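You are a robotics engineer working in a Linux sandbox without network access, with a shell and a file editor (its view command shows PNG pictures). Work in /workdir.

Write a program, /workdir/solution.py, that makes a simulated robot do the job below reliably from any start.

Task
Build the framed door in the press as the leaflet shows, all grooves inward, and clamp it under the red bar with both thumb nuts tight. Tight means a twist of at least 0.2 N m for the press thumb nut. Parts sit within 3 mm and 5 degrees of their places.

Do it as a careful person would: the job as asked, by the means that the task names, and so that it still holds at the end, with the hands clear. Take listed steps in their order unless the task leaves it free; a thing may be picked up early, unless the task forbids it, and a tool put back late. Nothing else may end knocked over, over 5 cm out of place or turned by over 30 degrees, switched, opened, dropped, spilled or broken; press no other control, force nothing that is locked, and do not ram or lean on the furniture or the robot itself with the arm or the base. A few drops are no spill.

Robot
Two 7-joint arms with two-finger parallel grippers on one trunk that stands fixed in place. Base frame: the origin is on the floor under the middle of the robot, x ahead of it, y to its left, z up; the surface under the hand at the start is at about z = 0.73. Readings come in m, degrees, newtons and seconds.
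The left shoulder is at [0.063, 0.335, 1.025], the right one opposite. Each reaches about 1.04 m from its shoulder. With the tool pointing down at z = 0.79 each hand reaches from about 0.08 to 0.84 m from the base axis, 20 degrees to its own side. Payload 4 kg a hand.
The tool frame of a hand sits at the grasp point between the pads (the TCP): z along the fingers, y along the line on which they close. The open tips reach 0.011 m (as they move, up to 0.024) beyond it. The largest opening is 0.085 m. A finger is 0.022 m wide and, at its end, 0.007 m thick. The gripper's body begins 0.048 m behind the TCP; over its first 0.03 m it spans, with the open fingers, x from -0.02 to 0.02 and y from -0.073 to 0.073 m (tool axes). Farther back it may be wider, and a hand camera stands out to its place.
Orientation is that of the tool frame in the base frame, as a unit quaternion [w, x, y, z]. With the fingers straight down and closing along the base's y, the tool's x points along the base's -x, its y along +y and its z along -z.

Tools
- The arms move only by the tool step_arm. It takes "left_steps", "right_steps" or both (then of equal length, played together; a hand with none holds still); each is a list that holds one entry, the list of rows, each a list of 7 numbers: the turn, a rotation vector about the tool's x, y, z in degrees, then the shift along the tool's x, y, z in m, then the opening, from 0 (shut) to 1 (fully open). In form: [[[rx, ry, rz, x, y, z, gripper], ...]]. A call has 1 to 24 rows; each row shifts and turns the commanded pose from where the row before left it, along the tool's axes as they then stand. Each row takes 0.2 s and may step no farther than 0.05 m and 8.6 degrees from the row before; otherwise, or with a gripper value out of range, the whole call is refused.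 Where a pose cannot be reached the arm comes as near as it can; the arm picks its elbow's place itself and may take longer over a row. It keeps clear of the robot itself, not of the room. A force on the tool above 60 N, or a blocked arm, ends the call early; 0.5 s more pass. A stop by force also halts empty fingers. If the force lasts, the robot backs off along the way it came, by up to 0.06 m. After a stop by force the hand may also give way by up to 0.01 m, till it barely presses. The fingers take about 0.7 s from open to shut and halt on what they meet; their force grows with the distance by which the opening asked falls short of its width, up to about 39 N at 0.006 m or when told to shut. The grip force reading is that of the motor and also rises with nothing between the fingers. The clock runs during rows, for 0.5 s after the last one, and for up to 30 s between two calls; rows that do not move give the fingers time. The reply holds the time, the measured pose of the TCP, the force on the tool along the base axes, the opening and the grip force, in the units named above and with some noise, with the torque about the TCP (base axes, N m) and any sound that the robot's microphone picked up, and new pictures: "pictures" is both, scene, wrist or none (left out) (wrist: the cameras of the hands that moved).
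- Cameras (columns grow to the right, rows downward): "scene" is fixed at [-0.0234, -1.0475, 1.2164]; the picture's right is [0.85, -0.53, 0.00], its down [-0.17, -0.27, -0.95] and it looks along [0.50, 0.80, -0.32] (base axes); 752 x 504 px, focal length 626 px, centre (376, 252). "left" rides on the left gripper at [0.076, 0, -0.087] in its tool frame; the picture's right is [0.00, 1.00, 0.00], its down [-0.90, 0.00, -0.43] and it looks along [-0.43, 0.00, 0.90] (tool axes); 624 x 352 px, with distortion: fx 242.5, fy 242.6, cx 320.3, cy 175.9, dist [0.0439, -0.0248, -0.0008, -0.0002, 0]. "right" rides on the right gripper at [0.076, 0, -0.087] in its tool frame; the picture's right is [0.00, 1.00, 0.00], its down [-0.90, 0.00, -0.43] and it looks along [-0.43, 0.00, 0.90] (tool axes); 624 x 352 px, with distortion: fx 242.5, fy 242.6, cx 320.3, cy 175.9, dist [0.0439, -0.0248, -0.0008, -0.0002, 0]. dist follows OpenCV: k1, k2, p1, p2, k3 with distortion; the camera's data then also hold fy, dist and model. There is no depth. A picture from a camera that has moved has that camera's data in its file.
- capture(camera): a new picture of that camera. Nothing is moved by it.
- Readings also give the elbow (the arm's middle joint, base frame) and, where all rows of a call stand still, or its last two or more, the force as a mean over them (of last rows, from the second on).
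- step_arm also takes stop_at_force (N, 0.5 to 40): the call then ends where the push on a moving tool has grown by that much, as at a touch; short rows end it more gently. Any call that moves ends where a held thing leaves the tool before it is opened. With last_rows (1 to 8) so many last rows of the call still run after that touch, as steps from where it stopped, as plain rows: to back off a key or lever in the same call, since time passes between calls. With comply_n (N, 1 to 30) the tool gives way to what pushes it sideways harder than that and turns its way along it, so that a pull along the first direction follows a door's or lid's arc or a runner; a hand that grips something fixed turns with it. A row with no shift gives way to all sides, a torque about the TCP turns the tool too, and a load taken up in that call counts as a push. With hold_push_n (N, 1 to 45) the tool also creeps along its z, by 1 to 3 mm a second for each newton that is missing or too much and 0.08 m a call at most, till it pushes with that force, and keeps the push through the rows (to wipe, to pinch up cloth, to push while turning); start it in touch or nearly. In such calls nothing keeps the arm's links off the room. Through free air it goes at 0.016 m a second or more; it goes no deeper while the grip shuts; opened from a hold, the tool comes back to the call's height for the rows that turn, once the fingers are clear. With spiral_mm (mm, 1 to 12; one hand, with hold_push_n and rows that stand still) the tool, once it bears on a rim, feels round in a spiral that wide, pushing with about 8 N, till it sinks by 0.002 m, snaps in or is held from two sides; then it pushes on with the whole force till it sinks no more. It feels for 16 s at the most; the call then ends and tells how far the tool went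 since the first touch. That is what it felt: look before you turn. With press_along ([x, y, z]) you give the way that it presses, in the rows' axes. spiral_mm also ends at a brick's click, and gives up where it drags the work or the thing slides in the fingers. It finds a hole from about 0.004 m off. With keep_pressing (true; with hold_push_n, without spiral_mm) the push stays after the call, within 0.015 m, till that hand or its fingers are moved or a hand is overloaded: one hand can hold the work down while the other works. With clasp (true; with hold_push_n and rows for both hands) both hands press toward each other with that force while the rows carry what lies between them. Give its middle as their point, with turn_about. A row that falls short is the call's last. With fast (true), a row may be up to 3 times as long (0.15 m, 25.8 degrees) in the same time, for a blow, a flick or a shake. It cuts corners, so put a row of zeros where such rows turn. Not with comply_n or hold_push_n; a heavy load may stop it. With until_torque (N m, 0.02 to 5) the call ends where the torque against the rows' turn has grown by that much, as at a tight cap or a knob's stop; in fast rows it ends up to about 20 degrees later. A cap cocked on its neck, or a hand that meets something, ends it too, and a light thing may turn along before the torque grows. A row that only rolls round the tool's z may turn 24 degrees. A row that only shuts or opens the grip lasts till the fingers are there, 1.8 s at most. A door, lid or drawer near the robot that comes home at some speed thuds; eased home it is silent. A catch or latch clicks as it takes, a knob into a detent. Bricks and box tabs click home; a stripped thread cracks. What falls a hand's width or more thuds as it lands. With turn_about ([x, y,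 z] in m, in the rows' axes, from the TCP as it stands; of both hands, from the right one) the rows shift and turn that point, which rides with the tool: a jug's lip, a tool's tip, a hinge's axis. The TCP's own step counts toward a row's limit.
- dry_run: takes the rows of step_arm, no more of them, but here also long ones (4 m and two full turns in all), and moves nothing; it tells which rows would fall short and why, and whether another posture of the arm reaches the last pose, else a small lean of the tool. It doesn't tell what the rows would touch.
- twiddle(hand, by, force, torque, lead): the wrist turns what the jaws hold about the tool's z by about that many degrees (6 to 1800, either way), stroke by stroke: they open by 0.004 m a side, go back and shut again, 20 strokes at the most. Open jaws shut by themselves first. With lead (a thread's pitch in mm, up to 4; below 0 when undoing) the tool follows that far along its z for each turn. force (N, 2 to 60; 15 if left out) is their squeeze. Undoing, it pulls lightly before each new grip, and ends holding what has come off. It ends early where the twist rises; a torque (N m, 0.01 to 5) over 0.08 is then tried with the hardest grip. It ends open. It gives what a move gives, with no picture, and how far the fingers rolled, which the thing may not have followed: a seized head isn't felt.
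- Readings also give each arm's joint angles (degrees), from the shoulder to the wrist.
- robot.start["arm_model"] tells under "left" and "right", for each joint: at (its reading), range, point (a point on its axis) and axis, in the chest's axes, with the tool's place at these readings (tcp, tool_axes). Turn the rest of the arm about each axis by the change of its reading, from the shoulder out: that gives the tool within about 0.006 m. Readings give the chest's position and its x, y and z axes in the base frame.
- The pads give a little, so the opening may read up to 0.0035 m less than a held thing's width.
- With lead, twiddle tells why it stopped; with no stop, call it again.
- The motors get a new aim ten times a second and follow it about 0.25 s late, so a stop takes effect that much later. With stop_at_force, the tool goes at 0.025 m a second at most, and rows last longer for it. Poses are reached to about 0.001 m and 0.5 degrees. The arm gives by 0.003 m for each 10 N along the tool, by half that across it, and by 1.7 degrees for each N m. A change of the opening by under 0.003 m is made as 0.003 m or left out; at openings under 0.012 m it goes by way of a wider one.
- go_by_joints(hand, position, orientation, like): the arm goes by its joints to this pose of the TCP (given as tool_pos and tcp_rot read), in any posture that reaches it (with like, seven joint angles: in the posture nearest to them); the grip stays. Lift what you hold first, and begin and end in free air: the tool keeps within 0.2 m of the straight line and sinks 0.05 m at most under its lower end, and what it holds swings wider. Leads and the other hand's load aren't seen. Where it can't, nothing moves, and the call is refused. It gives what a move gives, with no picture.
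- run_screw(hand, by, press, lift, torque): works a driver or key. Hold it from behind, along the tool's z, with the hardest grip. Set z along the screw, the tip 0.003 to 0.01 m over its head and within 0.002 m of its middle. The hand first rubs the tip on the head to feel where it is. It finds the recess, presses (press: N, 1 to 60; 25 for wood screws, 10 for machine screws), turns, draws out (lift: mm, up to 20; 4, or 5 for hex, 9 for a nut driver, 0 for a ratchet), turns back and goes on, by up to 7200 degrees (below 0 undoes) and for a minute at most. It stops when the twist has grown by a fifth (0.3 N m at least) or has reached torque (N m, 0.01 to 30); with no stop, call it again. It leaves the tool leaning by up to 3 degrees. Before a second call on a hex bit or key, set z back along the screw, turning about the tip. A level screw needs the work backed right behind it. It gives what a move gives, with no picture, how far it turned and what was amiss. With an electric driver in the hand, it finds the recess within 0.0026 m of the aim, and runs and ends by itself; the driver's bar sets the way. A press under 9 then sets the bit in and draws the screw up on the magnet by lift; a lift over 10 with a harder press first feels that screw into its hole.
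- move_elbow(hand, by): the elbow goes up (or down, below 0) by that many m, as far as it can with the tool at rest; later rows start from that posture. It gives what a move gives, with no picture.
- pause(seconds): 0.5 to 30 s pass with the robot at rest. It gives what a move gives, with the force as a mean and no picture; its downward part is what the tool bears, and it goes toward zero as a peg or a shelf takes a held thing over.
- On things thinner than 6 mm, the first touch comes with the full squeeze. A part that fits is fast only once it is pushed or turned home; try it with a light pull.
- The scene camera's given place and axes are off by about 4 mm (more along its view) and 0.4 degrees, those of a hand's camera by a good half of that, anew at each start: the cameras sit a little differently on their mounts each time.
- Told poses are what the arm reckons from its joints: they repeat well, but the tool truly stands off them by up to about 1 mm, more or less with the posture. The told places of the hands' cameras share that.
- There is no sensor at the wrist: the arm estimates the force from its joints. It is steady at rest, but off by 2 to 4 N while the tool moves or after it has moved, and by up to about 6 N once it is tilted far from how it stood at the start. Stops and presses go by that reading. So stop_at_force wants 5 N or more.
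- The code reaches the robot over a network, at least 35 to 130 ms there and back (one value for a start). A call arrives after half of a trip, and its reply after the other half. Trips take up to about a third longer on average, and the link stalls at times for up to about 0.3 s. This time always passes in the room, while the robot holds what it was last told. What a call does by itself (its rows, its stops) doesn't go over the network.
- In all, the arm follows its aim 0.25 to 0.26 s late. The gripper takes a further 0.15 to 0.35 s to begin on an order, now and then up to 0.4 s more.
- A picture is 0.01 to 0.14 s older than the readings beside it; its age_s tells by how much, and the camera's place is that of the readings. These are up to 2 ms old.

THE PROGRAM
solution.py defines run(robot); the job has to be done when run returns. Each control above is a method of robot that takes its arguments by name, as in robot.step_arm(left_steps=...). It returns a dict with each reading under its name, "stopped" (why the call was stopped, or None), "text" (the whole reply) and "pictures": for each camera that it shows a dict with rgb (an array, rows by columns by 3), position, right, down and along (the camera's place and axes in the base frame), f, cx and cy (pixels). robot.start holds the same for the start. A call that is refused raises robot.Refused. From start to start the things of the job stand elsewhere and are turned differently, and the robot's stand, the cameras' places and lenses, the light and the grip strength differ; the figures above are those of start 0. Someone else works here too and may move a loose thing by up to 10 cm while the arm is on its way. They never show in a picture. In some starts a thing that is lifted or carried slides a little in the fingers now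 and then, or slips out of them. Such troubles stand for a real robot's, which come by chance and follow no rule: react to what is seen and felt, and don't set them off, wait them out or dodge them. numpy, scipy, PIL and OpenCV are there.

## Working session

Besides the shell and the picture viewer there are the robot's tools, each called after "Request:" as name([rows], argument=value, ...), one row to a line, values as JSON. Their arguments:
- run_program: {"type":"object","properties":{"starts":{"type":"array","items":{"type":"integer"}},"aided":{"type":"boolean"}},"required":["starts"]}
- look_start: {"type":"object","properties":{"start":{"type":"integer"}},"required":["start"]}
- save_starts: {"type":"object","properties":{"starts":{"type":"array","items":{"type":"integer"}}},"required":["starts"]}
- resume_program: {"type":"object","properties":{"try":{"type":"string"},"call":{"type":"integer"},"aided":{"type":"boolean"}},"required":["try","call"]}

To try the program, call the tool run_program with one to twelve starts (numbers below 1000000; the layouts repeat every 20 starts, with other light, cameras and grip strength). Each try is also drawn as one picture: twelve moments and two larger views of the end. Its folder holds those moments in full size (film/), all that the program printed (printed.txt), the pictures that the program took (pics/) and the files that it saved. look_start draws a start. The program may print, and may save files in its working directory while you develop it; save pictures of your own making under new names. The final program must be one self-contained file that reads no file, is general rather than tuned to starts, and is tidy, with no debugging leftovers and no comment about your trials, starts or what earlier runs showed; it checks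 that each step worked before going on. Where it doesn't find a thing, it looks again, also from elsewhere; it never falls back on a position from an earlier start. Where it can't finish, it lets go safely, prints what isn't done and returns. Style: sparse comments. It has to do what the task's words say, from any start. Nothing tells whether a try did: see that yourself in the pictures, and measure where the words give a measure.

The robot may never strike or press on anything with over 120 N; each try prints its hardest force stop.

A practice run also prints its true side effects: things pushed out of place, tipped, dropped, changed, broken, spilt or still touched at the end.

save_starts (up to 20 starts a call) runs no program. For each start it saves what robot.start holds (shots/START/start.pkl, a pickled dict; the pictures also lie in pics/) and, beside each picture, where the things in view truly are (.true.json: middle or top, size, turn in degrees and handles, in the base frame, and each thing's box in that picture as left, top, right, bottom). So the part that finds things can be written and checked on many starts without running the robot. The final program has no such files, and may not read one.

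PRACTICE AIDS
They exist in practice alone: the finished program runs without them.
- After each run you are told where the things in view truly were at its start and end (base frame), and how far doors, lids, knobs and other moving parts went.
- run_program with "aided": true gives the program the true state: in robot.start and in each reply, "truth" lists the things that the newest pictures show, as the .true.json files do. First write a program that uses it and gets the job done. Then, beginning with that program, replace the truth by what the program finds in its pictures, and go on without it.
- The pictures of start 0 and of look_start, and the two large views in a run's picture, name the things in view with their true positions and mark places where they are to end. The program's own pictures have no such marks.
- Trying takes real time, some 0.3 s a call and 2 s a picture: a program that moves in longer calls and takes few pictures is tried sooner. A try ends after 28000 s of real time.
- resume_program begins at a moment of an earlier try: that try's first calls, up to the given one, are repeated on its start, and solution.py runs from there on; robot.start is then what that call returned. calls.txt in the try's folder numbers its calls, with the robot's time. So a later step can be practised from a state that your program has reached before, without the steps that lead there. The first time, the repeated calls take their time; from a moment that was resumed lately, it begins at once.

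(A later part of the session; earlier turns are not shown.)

View /workdir/v/leaf.png

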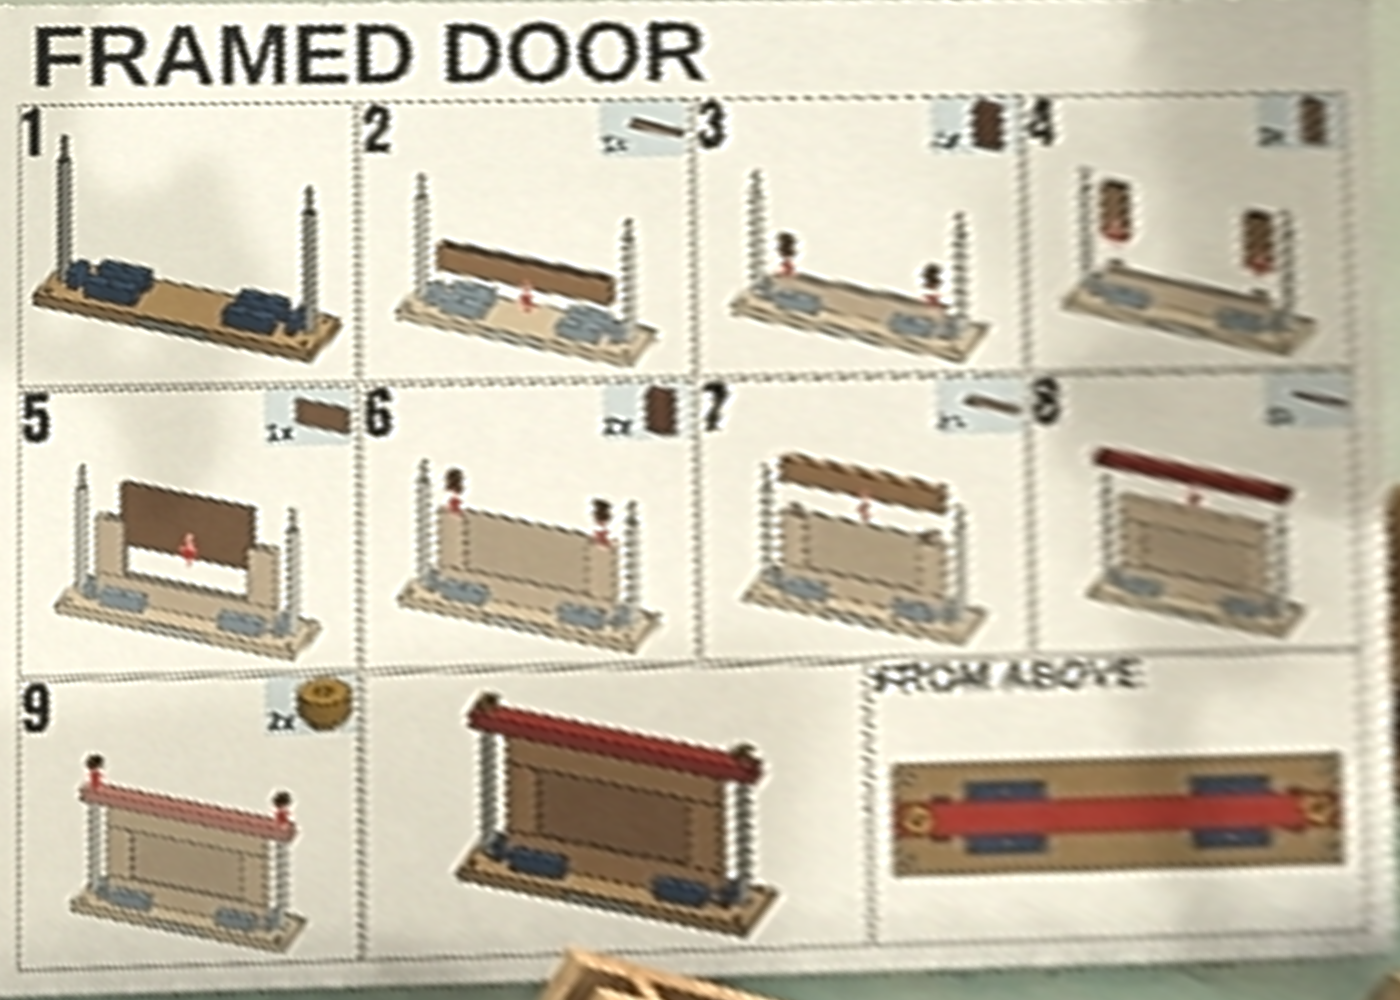

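```bash
cd /workdir
cat > solution.py <<'EOF'
import numpy as np, pickle
from scipy.spatial.transform import Rotation as Rot
def qR(q): return Rot.from_quat([q[1],q[2],q[3],q[0]]).as_matrix()
def down(az,tilt=0):
    a=np.radians(az); x=np.array([np.cos(a),np.sin(a),0]); z=np.array([0,0,-1.])
    return np.c_[x,np.cross(z,x),z]@Rot.from_euler('y',tilt,degrees=True).as_matrix()
class A:
    def __init__(s,robot): s.r=robot; s.last=robot.start; s.log=[]; s.g={'left':1,'right':1}
    def pose(s,h): return np.array(s.last[h+'_tool_pos']),qR(s.last[h+'_tcp_rot'])
    def go(s,h,p,R,g=None,pic=True,**kw):
        p0,R0=s.pose(h); p=np.array(p,float)
        if g is not None: s.g[h]=g
        rv=Rot.from_matrix(R0.T@R).as_rotvec()
        n=int(max(np.linalg.norm(p-p0)/0.045,np.degrees(np.linalg.norm(rv))/8,0))+1
        rows=[];Rc=R0
        for i in range(n):
            rows.append([*np.degrees(rv/n),*(Rc.T@(p-p0)/n),s.g[h]]); Rc=Rc@Rot.from_rotvec(rv/n).as_matrix()
        for i in range(0,n,24):
            s.last=s.r.step_arm(**{h+'_steps':[[[float(v) for v in r] for r in rows[i:i+24]]]},**kw)
        p1,R1=s.pose(h)
        print(h,'t',s.last['clock'],'to',p.round(3),'err',((p1-p)*1e3).round(1),np.degrees(Rot.from_matrix(R1@R.T).as_rotvec()).round(2),s.last['stopped'],s.last[h+'_joint angles'],s.last[h+'_wrist_force'])
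        if pic:
            c=s.r.capture(camera=h); s.log.append((h,c,dict(s.last)))
def run(robot):
    a=A(robot)
    a.go('right',[0.42,-0.07,1.10],down(180))
    print(a.last['text']); print(a.log[-1][1].keys(), a.log[-1][1]['text'])
    a.go('right',[0.50,-0.07,0.92],down(180))
    a.go('right',[0.50,-0.13,0.84],down(180))
    a.go('right',[0.50,-0.01,0.84],down(180))
    a.go('right',[0.48,-0.07,0.86],down(180))
    a.go('right',[0.48,-0.07,0.86],down(90))
    a.go('right',[0.48,-0.15,0.84],down(90))
    a.go('right',[0.48,-0.12,1.04],down(90))
    a.go('right',[0.48,-0.25,1.02],down(90))
    a.go('right',[0.48,-0.25,1.02],down(180))
    a.go('right',[0.40,-0.25,1.02],down(180))
    a.go('right',[0.39,-0.30,0.84],down(180))
    a.go('right',[0.39,-0.36,0.84],down(180))
    a.go('right',[0.46,-0.38,0.80],down(180))
    a.go('right',[0.40,-0.38,1.05],down(180))
    a.go('left',[0.42,0.30,1.0],down(180))
    a.go('left',[0.42,0.30,0.84],down(180))
    a.go('left',[0.38,0.20,0.81],down(180))
    a.go('left',[0.38,0.40,0.81],down(180))
    a.go('left',[0.38,0.40,0.90],down(180))
    a.go('left',[0.49,0.48,0.87],down(180))
    a.go('left',[0.45,0.48,0.90],down(241))
    a.go('left',[0.45,0.47,0.85],down(241))
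    a.go('left',[0.45,0.47,0.92],down(241))
    a.go('left',[0.36,0.35,0.92],down(270))
    a.go('left',[0.33,0.44,0.81],down(270))
    a.go('left',[0.36,0.35,0.96],down(180))
    a.go('left',[0.45,0.35,0.92],down(180,-45))
    pickle.dump(a.log,open('log.pkl','wb'))
EOF
```

```text
(no output)
```

Request:
run_program(starts=[3], aided=true)

```text
start 3: the program ran to its end; ended at 50 s after 56 calls; force stops 0; side effects: none; picture: runs/002_start3/film.png
truly, at the start (base frame, m): door stile middle [0.33, 0.309, 0.752], turned 88.0 degrees; door stile middle [0.273, -0.231, 0.752], turned -90.0 degrees; door rail middle [0.625, 0.026, 0.78], turned 134.0 degrees; door rail middle [0.466, 0.482, 0.78], turned 61.0 degrees; loose tenon middle [0.402, 0.376, 0.755], turned -96.0 degrees; loose tenon middle [0.397, 0.325, 0.755], turned -96.0 degrees; loose tenon middle [0.392, 0.273, 0.755], turned -96.0 degrees; loose tenon middle [0.386, 0.221, 0.755], turned -96.0 degrees; centre panel middle [0.576, -0.312, 0.793], turned -99.0 degrees; clamp bar middle [0.377, -0.073, 0.741], turned -93.0 degrees; press thumb nut middle [0.468, -0.341, 0.739], turned 79.0 degrees; press thumb nut middle [0.486, -0.28, 0.739], turned -67.0 degrees; leaflet middle [0.617, 0.344, 0.875], turned -90.0 degrees; rail holder middle [0.418, 0.296, 0.739], turned -96.0 degrees
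truly, at the end (base frame, m): door stile middle [0.33, 0.309, 0.752], turned 88.0 degrees; door stile middle [0.273, -0.231, 0.752], turned -90.0 degrees; door rail middle [0.625, 0.026, 0.78], turned 134.0 degrees; door rail middle [0.466, 0.482, 0.78], turned 61.0 degrees; loose tenon middle [0.402, 0.376, 0.755], turned -96.0 degrees; loose tenon middle [0.397, 0.325, 0.755], turned -96.0 degrees; loose tenon middle [0.392, 0.273, 0.755], turned -96.0 degrees; loose tenon middle [0.386, 0.221, 0.755], turned -96.0 degrees; centre panel middle [0.576, -0.312, 0.793], turned -99.0 degrees; clamp bar middle [0.377, -0.073, 0.741], turned -93.0 degrees; press thumb nut middle [0.468, -0.341, 0.739], turned 79.0 degrees; press thumb nut middle [0.486, -0.28, 0.739], turned -67.0 degrees; rail holder middle [0.418, 0.296, 0.739], turned -96.0 degrees; leaflet middle [0.617, 0.344, 0.875], turned -90.0 degrees; panel holder middle [0.576, -0.312, 0.742], turned -99.0 degrees
11  0.   -0.11] None [26.4, 7.4, 15.2, 103.7, -2.0, 69.1, 169.3] [0.6, 1.3, -0.1]
right t 22.0 to [ 0.39 -0.3   0.84] err [ 0.   0.7 -0.3] [ 0.    0.   -0.11] None [5.2, 22.5, 0.1, 124.7, -0.1, 32.7, 174.9] [-0.2, 0.3, -0.2]
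right t 23.1 to [ 0.39 -0.36  0.84] err [ 0.6 -0.2  0. ] [0.46 0.11 0.  ] None [-16.1, 23.4, -13.1, 124.1, 8.6, 33.4, 176.7] [0.5, 2.0, 0.9]
right t 25.0 to [ 0.46 -0.38  0.8 ] err [-1.2  0.7  0.4] [-0.23 -0.11  0.  ] None [-23.7, 36.3, -23.7, 113.3, 24.8, 35.2, 163.6] [0.1, 0.1, -1.4]
right t 27.7 to [ 0.4  -0.38  1.05] err [ 0.3 -1.3  0. ] [-0.11  0.    0.11] None [-67.8, 20.5, -78.7, 98.4, 20.6, 78.3, 165.5] [-0.4, 0.4, -0.2]
left t 29.2 to [0.42 0.3  1.  ] err [-0.3  0.2  0.1] [0.23 0.11 0.11] None [124.9, -37.8, 86.4, 105.6, 38.5, 80.1, 132.5] [-2.2, 1.0, -0.7]
left t 30.7 to [0.42 0.3  0.84] err [ 0.4 -1.4 -0.4] [0.   0.11 0.11] None [135.7, -48.5, 106.4, 120.8, 57.3, 58.6, 119.1] [-1.4, 1.8, -1.1]
left t 32.2 to [0.38 0.2  0.81] err [-1.6  0.9  0.6] [-0.23 -0.23 -0.23] None [154.6, -48.0, 112.2, 126.0, 61.6, 51.4, 98.3] [-0.5, 1.2, 0.4]
left t 33.9 to [0.38 0.4  0.81] err [0.7 0.1 0.1] [-0.23 -0.11  0.11] None [118.1, -50.0, 108.3, 128.5, 64.0, 53.7, 128.6] [-1.1, -0.1, -0.3]
left t 35.0 to [0.38 0.4  0.9 ] err [ 0.3 -1.2  0. ] [ 0.11 -0.   -0.34] None [109.8, -42.2, 93.6, 122.2, 48.1, 64.6, 139.8] [-1.6, 0.8, -2.3]
left t 36.7 to [0.49 0.48 0.87] err [ 0.1  0.9 -0.3] [0.   0.11 0.11] None [117.4, -54.5, 105.0, 101.0, 55.9, 71.6, 152.1] [-2.5, 1.5, -2.7]
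left t 39.1 to [0.45 0.48 0.9 ] err [-0.6  0.1  0.6] [ 0.06 -0.1   0.08] None [114.4, -39.7, 113.8, 106.3, 41.5, 62.4, 102.1] [-2.3, -0.3, -1.2]
left t 40.2 to [0.45 0.47 0.85] err [-0.2 -0.2 -0.7] [0.14 0.22 0.08] None [118.5, -44.1, 118.4, 110.3, 47.6, 56.2, 95.8] [-2.2, 0.4, 0.7]
left t 41.3 to [0.45 0.47 0.92] err [0.4 0.1 1.1] [0.1  0.06 0.18] None [114.2, -38.0, 111.7, 105.0, 39.2, 65.0, 102.3] [-1.8, 0.2, -1.0]
left t 43.0 to [0.36 0.35 0.92] err [-1.   0.3 -0.3] [-0.08 -0.4  -0.08] None [115.3, -19.1, 108.8, 124.9, 23.5, 50.8, 69.3] [-1.8, 1.1, -0.2]
left t 44.5 to [0.33 0.44 0.81] err [ 0.1 -0.2 -0.9] [-0.41  0.24 -0.16] None [118.0, -32.4, 132.0, 134.5, 47.9, 32.0, 65.8] [0.0, -0.1, 0.6]
left t 47.6 to [0.36 0.35 0.96] err [ 0.4 -0.9  0.4] [ 0.23 -0.   -0.34] None [108.4, -36.5, 81.1, 119.9, 38.5, 71.3, 136.6] [-2.7, 0.7, 0.0]
left t 49.8 to [0.45 0.35 0.92] err [-20.    0.6   9.6] [ 0.   10.56  0.  ] None [98.1, -28.1, 83.4, 144.7, 91.2, 31.4, 93.1] [-0.8, 1.3, -1.4]
```

```bash
cd /workdir; ls
```

```text
pics
runs
shots
solution.py
start0
v
```

```bash
cd /workdir; ls runs/002_start3 ; ls runs/002_start3/pics | head -8; head -c 3500 runs/002_start3/printed.txt; head -5 runs/002_start3/calls.txt; cat > sheet.py <<'EOF'
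import cv2,numpy as np,sys
def sheet(ims,out,cols=2,scale=1,labels=None):
    ims=[cv2.resize(i,None,fx=scale,fy=scale,interpolation=cv2.INTER_CUBIC if scale>1 else cv2.INTER_AREA) if scale!=1 else i.copy() for i in ims]
    H=max(i.shape[0] for i in ims);W=max(i.shape[1] for i in ims)
    rows=(len(ims)+cols-1)//cols
    S=np.zeros((rows*H,cols*W,3),np.uint8)
    for k,i in enumerate(ims):
        if labels: cv2.putText(i,str(labels[k]),(4,16),0,0.5,(255,255,0),1)
        S[k//cols*H:k//cols*H+i.shape[0],k%cols*W:k%cols*W+i.shape[1]]=i
    cv2.imwrite(out,S)
if __name__=='__main__':
    out,cols,scale=sys.argv[1],int(sys.argv[2]),float(sys.argv[3])
    fs=sys.argv[4:]
    sheet([cv2.imread(f) for f in fs],out,cols,scale,[f.split('/')[-1][:-4] for f in fs])
EOF
f=($(ls runs/002_start3/pics/*.png)); echo ${#f[@]} ${f[0]} ${f[3]}
```

```text
calls.txt
film
film.png
log.pkl
pics
printed.txt
solution.py
000_left.json
000_left.png
000_right.json
000_right.png
000_scene.json
000_scene.png
002_right.json
002_right.png
right t 1.0 to [ 0.42 -0.07  1.1 ] err [-0.3 -0.7  0.3] [0.23 0.11 0.11] None [38.1, 17.8, 3.8, 75.0, -1.4, 87.2, 145.7] [-0.3, 1.9, -0.7]
clock: 1.0
left_tool_pos: [0.3927, 0.3759, 1.1389]
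left_tcp_rot: [0.001, -0.001, 1.0, 0.0]
left_wrist_force: [0.6, -0.2, -0.5]
left_moment: [-0.02, 0.27, 0.1]
left_finger_gap: 0.0853
left_gripper_force: 0.1
left_joint angles: [107.4, -34.0, 70.3, 88.0, 32.7, 102.4, 147.1]
left_elbow: [0.1381, 0.547, 1.377]
right_tool_pos: [0.4197, -0.0707, 1.1003]
right_tcp_rot: [-0.001, -0.001, 1.0, 0.002]
right_wrist_force: [-0.3, 1.9, -0.7]
right_moment: [-0.29, -0.12, 0.0]
right_finger_gap: 0.0853
right_gripper_force: 0.0
right_joint angles: [38.1, 17.8, 3.8, 75.0, -1.4, 87.2, 145.7]
right_elbow: [0.165, -0.2549, 1.4251]
right joints allow a turn about the tool's z of: [360.0, -30.0]
chest position: [0.0, -0.0, 1.0249]
chest axes: [[1.0, 0.0, 0.0], [0.0, 1.0, 0.0], [0.0, 0.0, 1.0]]
dict_keys(['stopped', 'text', 'taken', 'truth', 'pictures']) taken
right t 2.7 to [ 0.5  -0.07  0.92] err [ 0.6 -0.4  0.5] [0.   0.11 0.11] None [32.9, 33.6, 4.2, 84.0, -2.7, 62.6, 151.9] [0.1, -0.2, 0.7]
right t 4.0 to [ 0.5  -0.13  0.84] err [0.4 1.1 0.7] [-0.46 -0.34 -0.23] None [27.9, 36.7, 4.8, 95.8, -3.1, 47.6, 158.0] [2.6, 4.6, 1.4]
right t 5.3 to [ 0.5  -0.01  0.84] err [-0.3 -2.2 -0.7] [ 0.    0.   -0.34] None [38.7, 43.0, 5.2, 82.8, -4.4, 54.4, 147.4] [0.6, 0.5, -0.7]
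right t 6.4 to [ 0.48 -0.07  0.86] err [-0.6  0.2  0.2] [ 0.46 -0.    0.34] None [33.9, 35.8, 3.8, 92.8, -3.3, 51.3, 151.6] [0.2, 0.4, -1.2]
right t 9.5 to [ 0.48 -0.07  0.86] err [0.2 0.9 0. ] [-0.24  0.08 -0.32] None [49.9, 38.2, 29.1, 92.8, -21.5, 54.8, 76.3] [0.8, 1.2, 0.2]
right t 10.7 to [ 0.48 -0.15  0.84] err [0.6 2.4 0.1] [-0.24  0.08  0.65] None [42.3, 36.3, 28.6, 101.5, -22.2, 48.0, 87.3] [1.1, 7.4, -1.0]
right t 12.5 to [ 0.48 -0.12  1.04] err [-0.2 -4.3  0. ] [ 0.24 -0.24 -0.4 ] None [47.7, 23.7, 33.4, 80.7, -13.1, 79.1, 75.5] [-0.1, 0.5, -1.5]
right t 14.6 to [ 0.48 -0.25  1.02] err [0.6 1.4 0.4] [-0.16  0.32  0.16] None [36.8, 19.7, 36.4, 90.6, -12.0, 73.9, 91.4] [0.7, -0.2, -0.5]
right t 18.5 to [ 0.48 -0.25  1.02] err [-0.2 -0.4  0.4] [-0.   -0.11 -0.11] None [23.4, 17.7, 17.4, 90.6, -5.4, 72.4, 174.8] [0.6, 1.4, 0.0]
right t 20.3 to [ 0.4  -0.25  1.02] err [-0.1  0.   0.1] [-0.11  0.   -0.11] None [26.4, 7.4, 15.2, 103.7, -2.0, 69.1, 169.3] [0.6, 1.3, -0.1]
right t 22.0 to [ 0.39 -0.3   0.84] err [ 0.   0.7 -0.3] [ 0.    0.   -0.11] None [5.2, 22.5, 0.1, 124.7, -0.1, 32.7, 174.9] [-0.2, 0.3, -0.2]
right t 23.1 to [ 0.39 -0.36  0.84] err [ 0.6 -0.2  0. ] [0.46 0.11 0.  ] None [-16.1, 23.4, -13.1, 124.1, 8.6, 33.4, 176.7] [0.5, 2.0, 0.9]
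right t 25.0 to [ 0.46 -0.38  0.8 ] err [-1.2  0.7  0.4] [-0.23 -0.11  0.  ] None [-23.7, 36.3, -23.7, 113.3, 24.8, 35.2, 163.6] [0.1, 0.1, -1.4]
right t 27.7 to [ 0.4  -0.38  1.05] err [ 0.3 -1.3  0. ] [-0.11  0.    0.11] None [-67.8, 20.5, -78.7, 98.4, 20.6, 78.3, 165.5] [-0.4, 0.4, -0.2]
left t 29.2 to [0.42 0.3  1.  ] err [-0.3  0.2  0.1] [0.23 0.11 0.11] None [124.9, -37.8, 86.4, 105.6, 38.5, 80.1, 132.5] [-2.2, 1.0, -0.7]
left t 30.7 to [0.42 0.3  0.84] err [ 0.4 -1.4 -0.4] [0.   0.11 0.11] None [135.7, -48.5, 106.4, 120.8, 57.3, 58.6, 119.1] [-1.4, 1.8, -1.1]
left t 32.2 to [0.38 0.2  0.81] err [-1.6  0.9  0.6] [-0.23 -0.23 -0.23] None [154.6, -48.0, 112.2, 126.0, 61.6, 51.4, 98.3] [-0.5, 1.2, 0.4]
left t 33.9 to [0.38 0.4  0.81] err [0.7 0.1 0.1] [-0.23 -0.11  0.11] None [118.1, -50.0, 108.3, 128.5, 64.0,1 1.0 s step_arm
2 1.1 s capture
3 2.7 s step_arm
4 2.8 s capture
5 4.0 s step_arm
31 runs/002_start3/pics/000_left.png runs/002_start3/pics/002_right.png
```

```bash
cd /workdir; f=($(ls runs/002_start3/pics/*.png)); python3 sheet.py v/a.png 3 1 ${f[@]:3:15}; python3 sheet.py v/b.png 3 1 ${f[@]:18:13}
```

```text
(no output)
```

View /workdir/v/a.png

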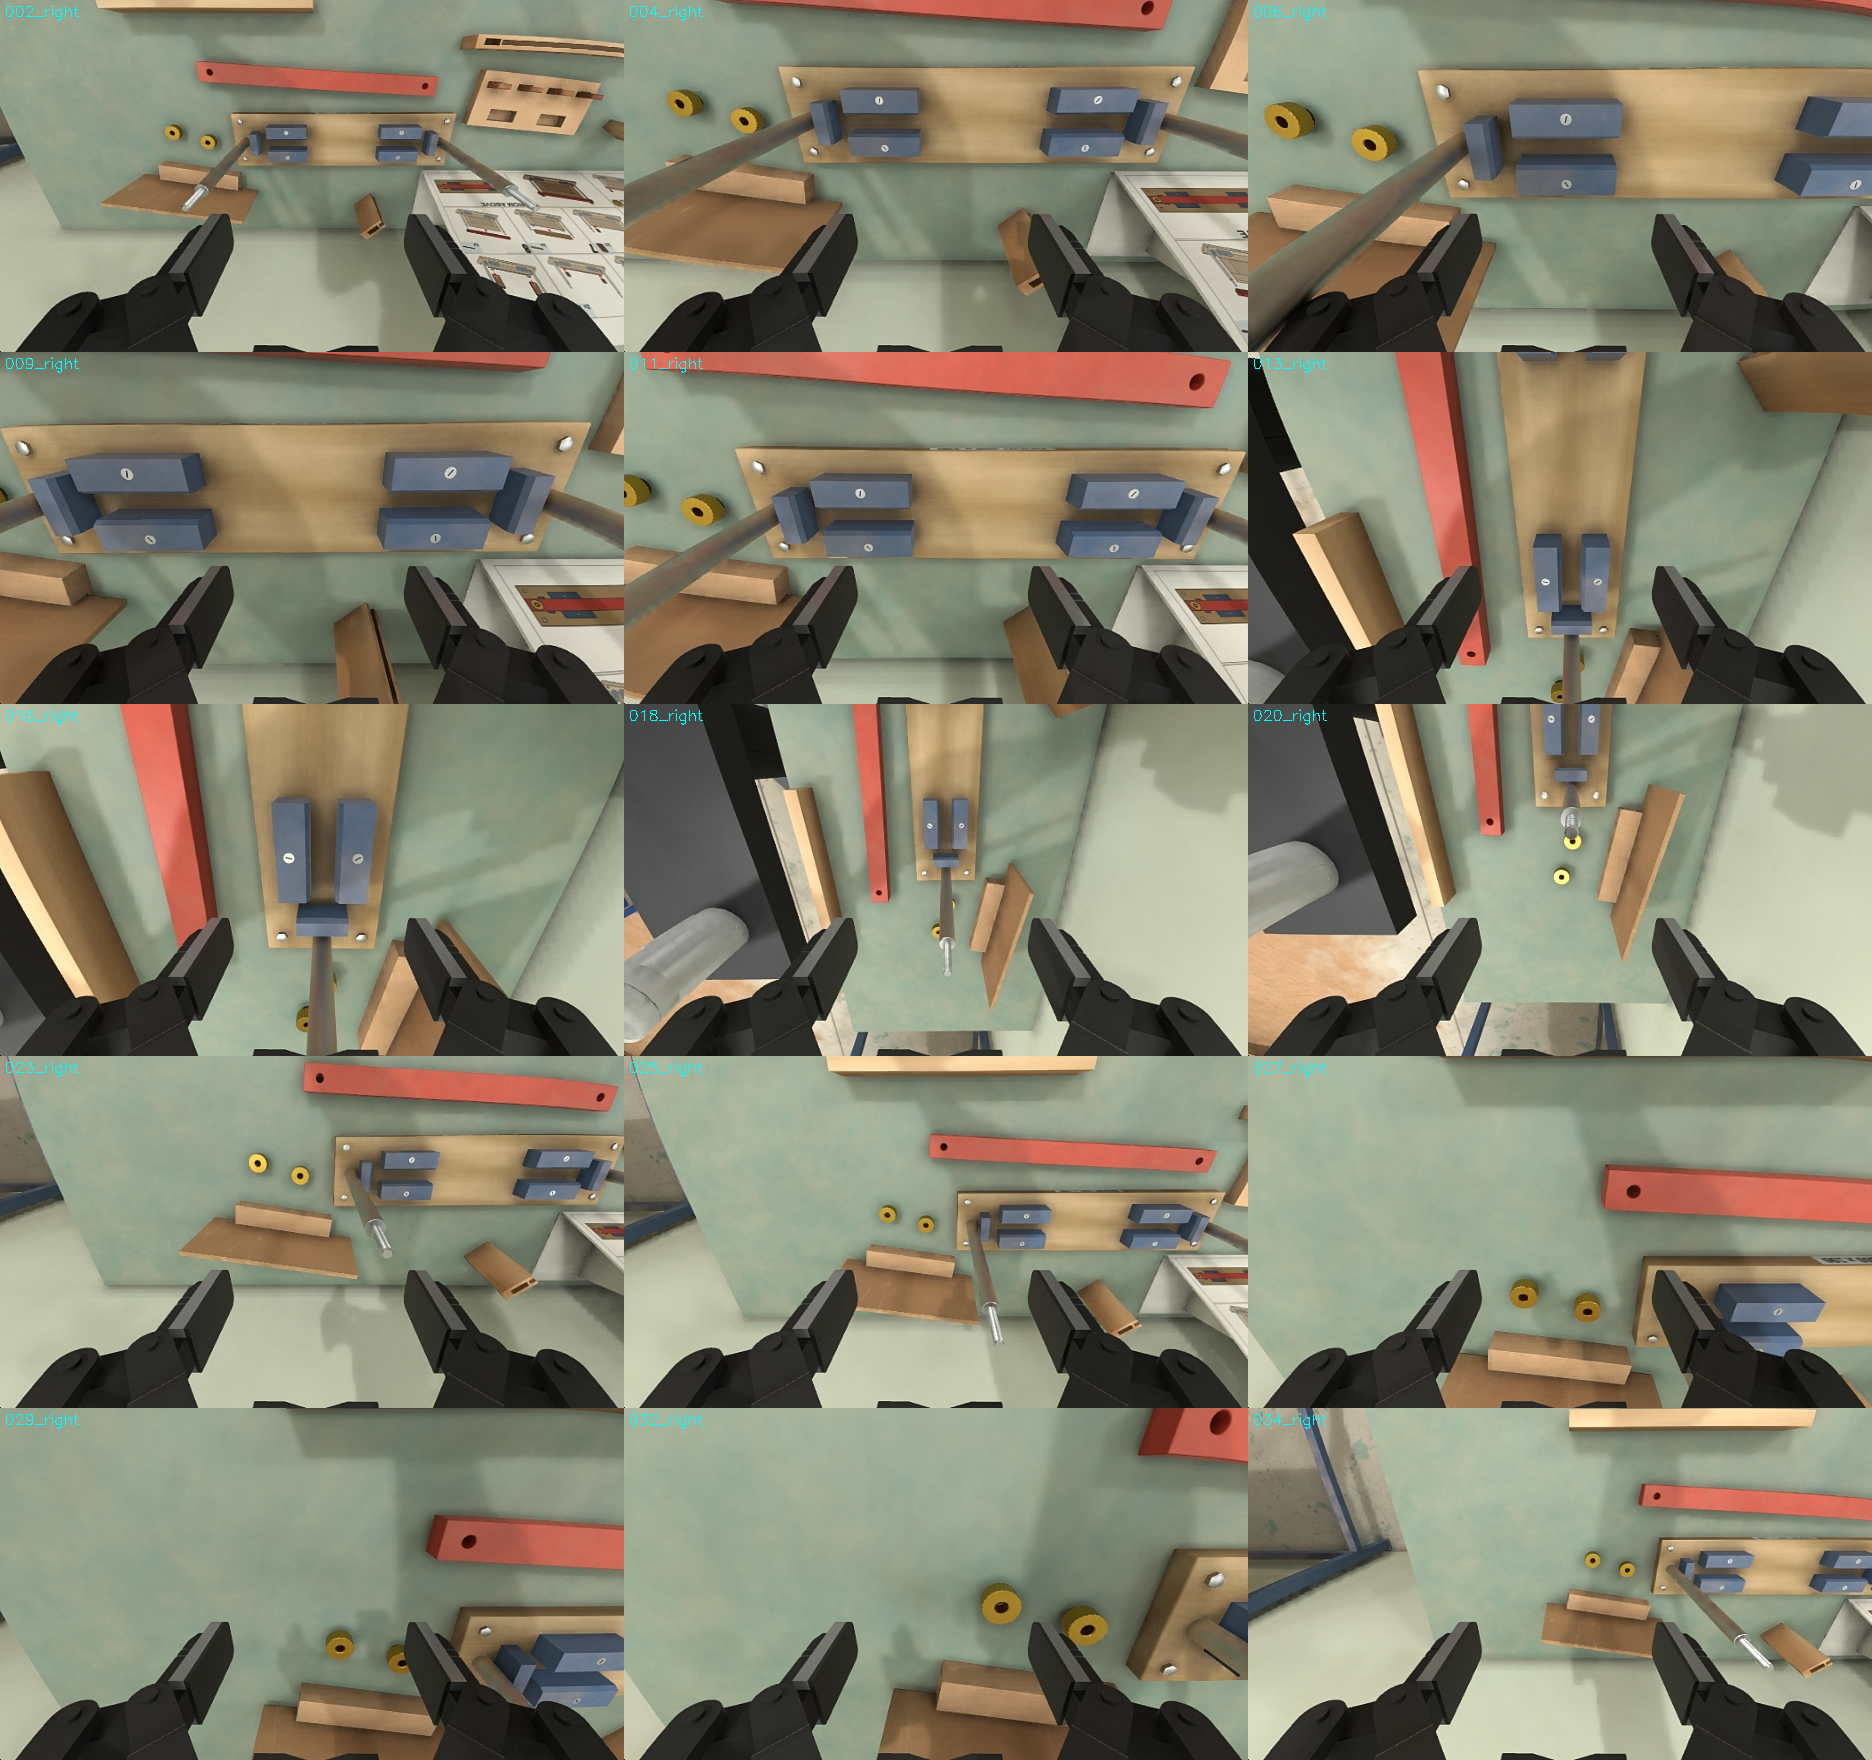

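View /workdir/v/b.png

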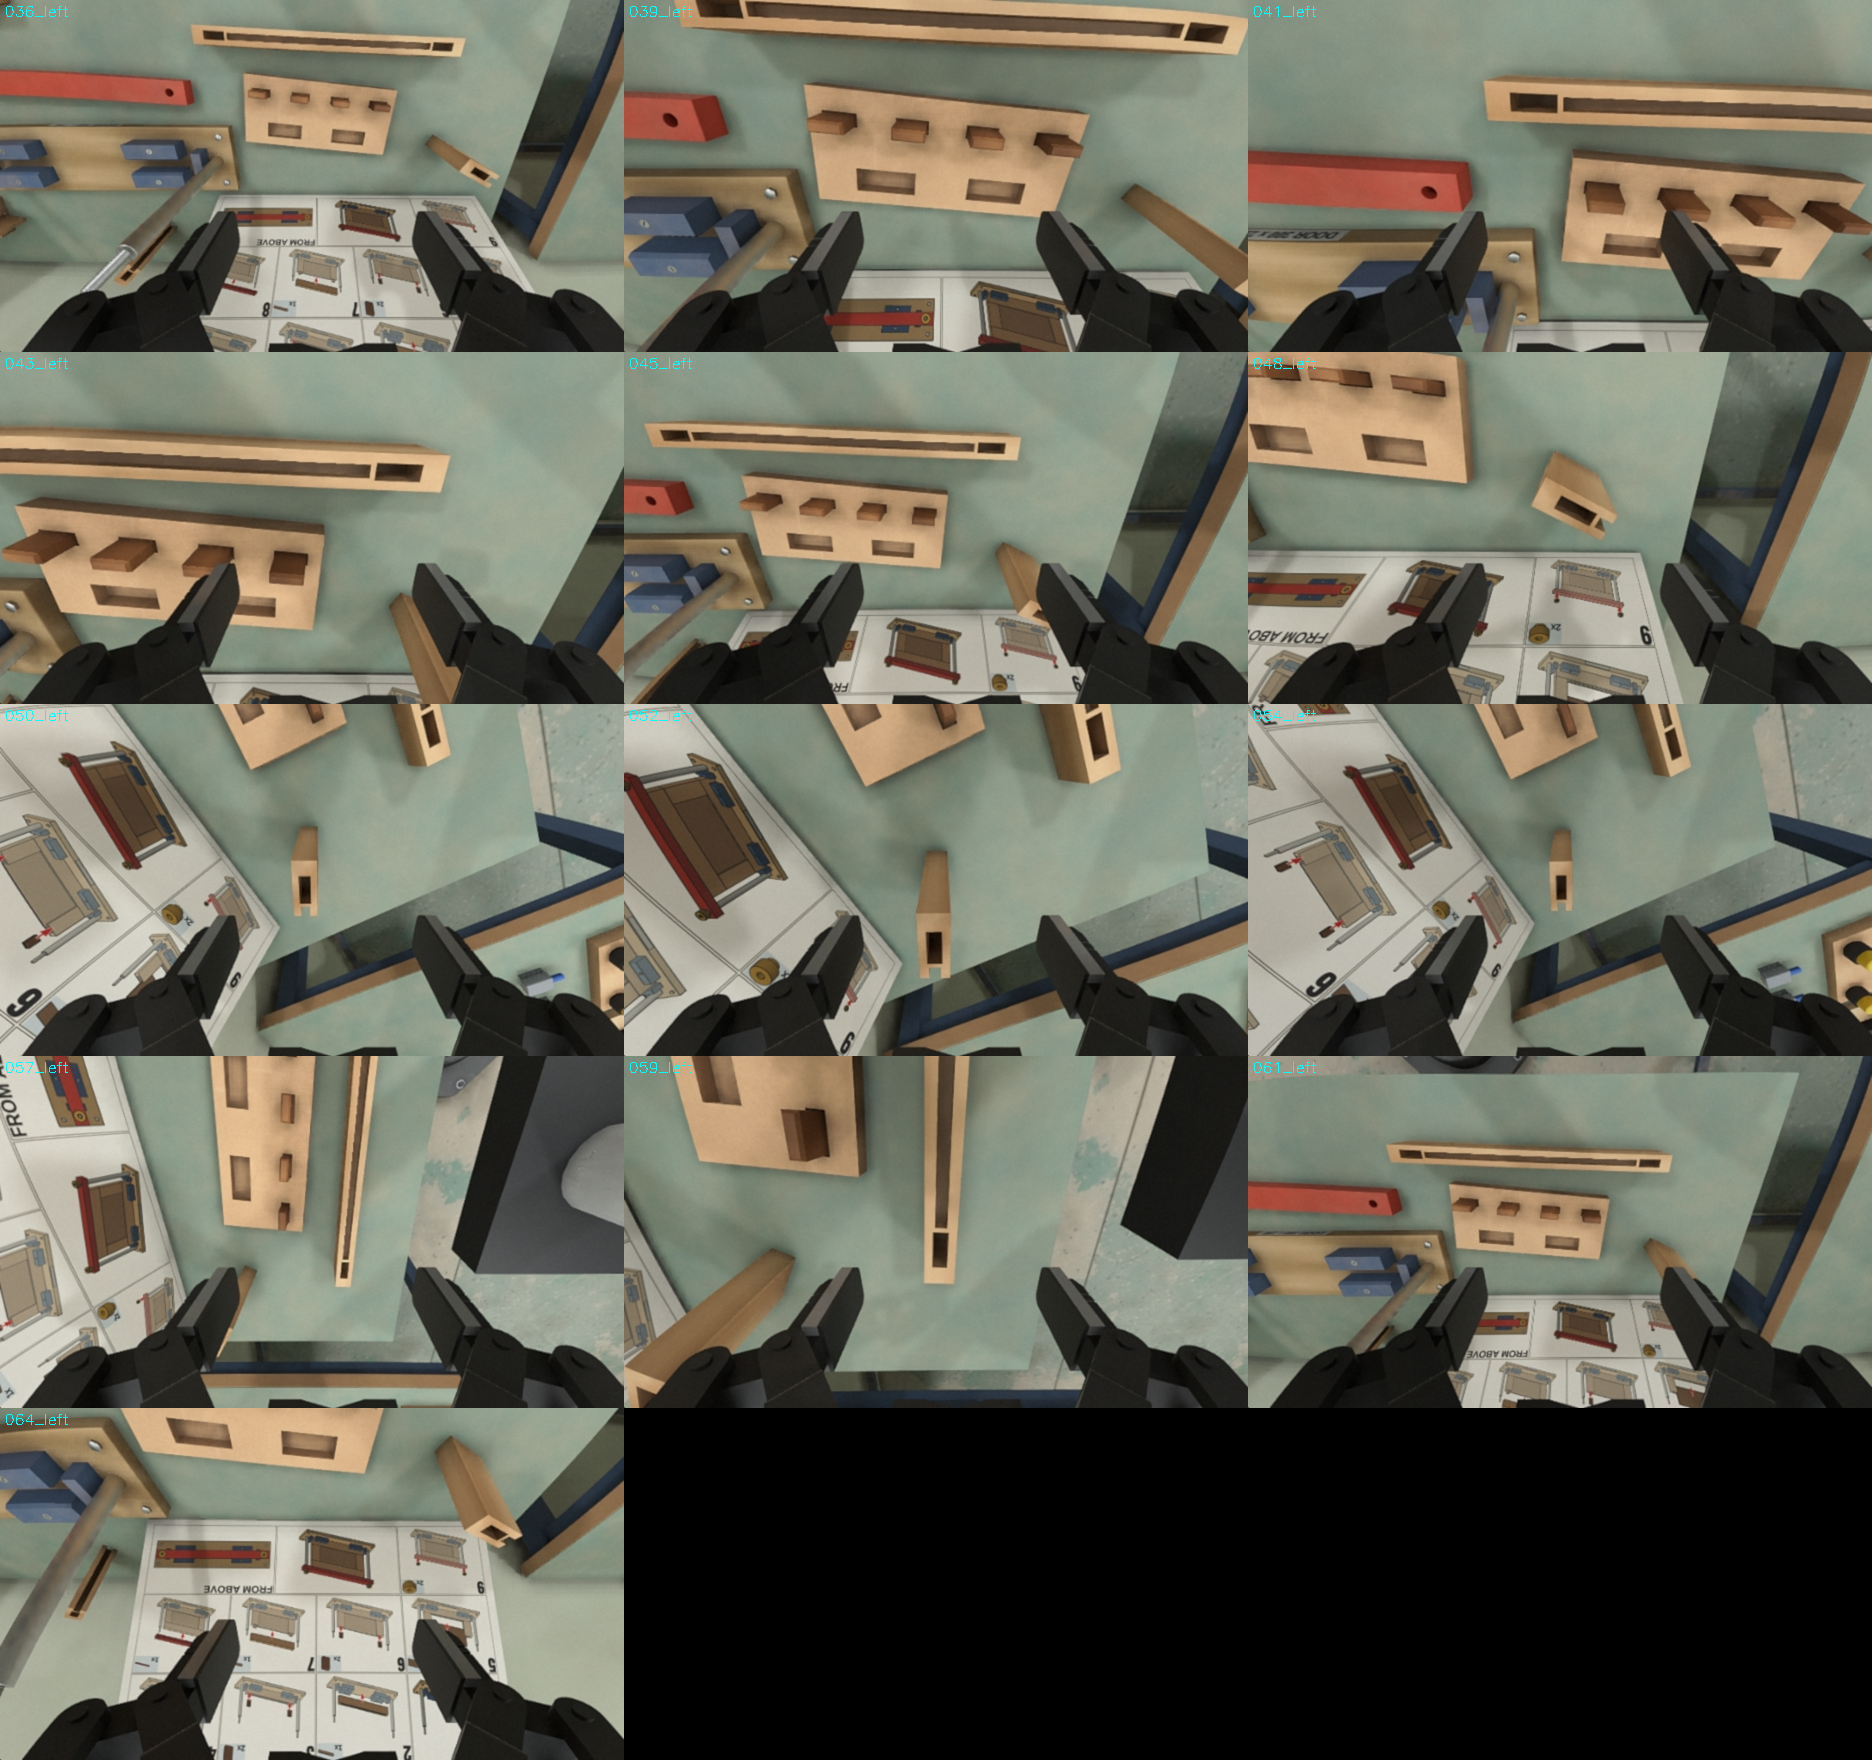

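```bash
cd /workdir; cat > dev0.py <<'EOF'
import numpy as np, cv2, json, glob
class Cam:
    def __init__(s,f):
        d=json.load(open(f[:-4]+'.json')); s.d=d; s.im=cv2.imread(f); s.name=f.split('/')[-1][:-4]
        s.p=np.array(d['position']); s.R=np.c_[d['right'],d['down'],d['along']]
        u,_,v=np.linalg.svd(s.R); s.R=u@v
        s.K=np.array([[d['f'],0,d['cx']-.5],[0,d.get('fy',d['f']),d['cy']-.5],[0,0,1]]); s.D=np.array(d.get('dist',[0]*5),float)
    def proj(s,P):
        c=(np.asarray(P,float)-s.p)@s.R; x=c[...,0]/c[...,2]; y=c[...,1]/c[...,2]
        k1,k2,p1,p2,k3=s.D; r2=x*x+y*y; q=np.minimum(r2,2.6); g=1+q*(k1+q*(k2+q*k3))
        return np.stack([s.K[0,0]*(x*g+2*p1*x*y+p2*(r2+2*x*x))+s.K[0,2],s.K[1,1]*(y*g+p1*(r2+2*y*y)+2*p2*x*y)+s.K[1,2]],-1)
    def ray(s,uv):
        n=cv2.undistortPointsIter(np.array(uv,float).reshape(-1,1,2),s.K,s.D,None,None,(3,50,1e-9)).reshape(-1,2)
        return np.c_[n,np.ones(len(n))]@s.R.T
    def onz(s,uv,z):
        r=s.ray(uv); return s.p+r*((z-s.p[2])/r[:,2])[:,None]
def tri(obs):
    A=np.zeros((3,3));b=np.zeros(3)
    for c,uv in obs:
        r=c.ray(uv)[0]; r/=np.linalg.norm(r); M=np.eye(3)-np.outer(r,r); A+=M;b+=M@c.p
    P=np.linalg.solve(A,b); return P,[np.round(c.proj(P)-uv,1) for c,uv in obs]
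def crop(c,x0,y0,x1,y1,k=6):
    im=cv2.resize(c.im[y0:y1,x0:x1],None,fx=k,fy=k,interpolation=cv2.INTER_CUBIC)
    for x in range((x0+9)//10*10,x1,10): cv2.putText(im,str(x),(int((x-x0+.5)*k)-10,10),0,.35,(0,255,255),1); cv2.line(im,(int((x-x0+.5)*k),12),(int((x-x0+.5)*k),18),(0,255,255))
    for y in range((y0+9)//10*10,y1,10): cv2.putText(im,str(y),(0,int((y-y0+.5)*k)+3),0,.35,(0,255,255),1); cv2.line(im,(24,int((y-y0+.5)*k)),(30,int((y-y0+.5)*k)),(0,255,255))
    return im
EOF
python3 -c "
from dev0 import *
from sheet import sheet
C={int(f.split('/')[-1][:3]):Cam(f) for f in sorted(glob.glob('runs/002_start3/pics/*.png'))}
sheet([crop(C[16],255,85,395,255,4),crop(C[32],330,130,624,300,4),crop(C[52],280,135,345,285,4),crop(C[23],330,90,440,215,5),crop(C[41],225,65,420,225,4),crop(C[59],140,40,350,235,3)],'v/a.png',2)
"
```

```text
(no output)
```

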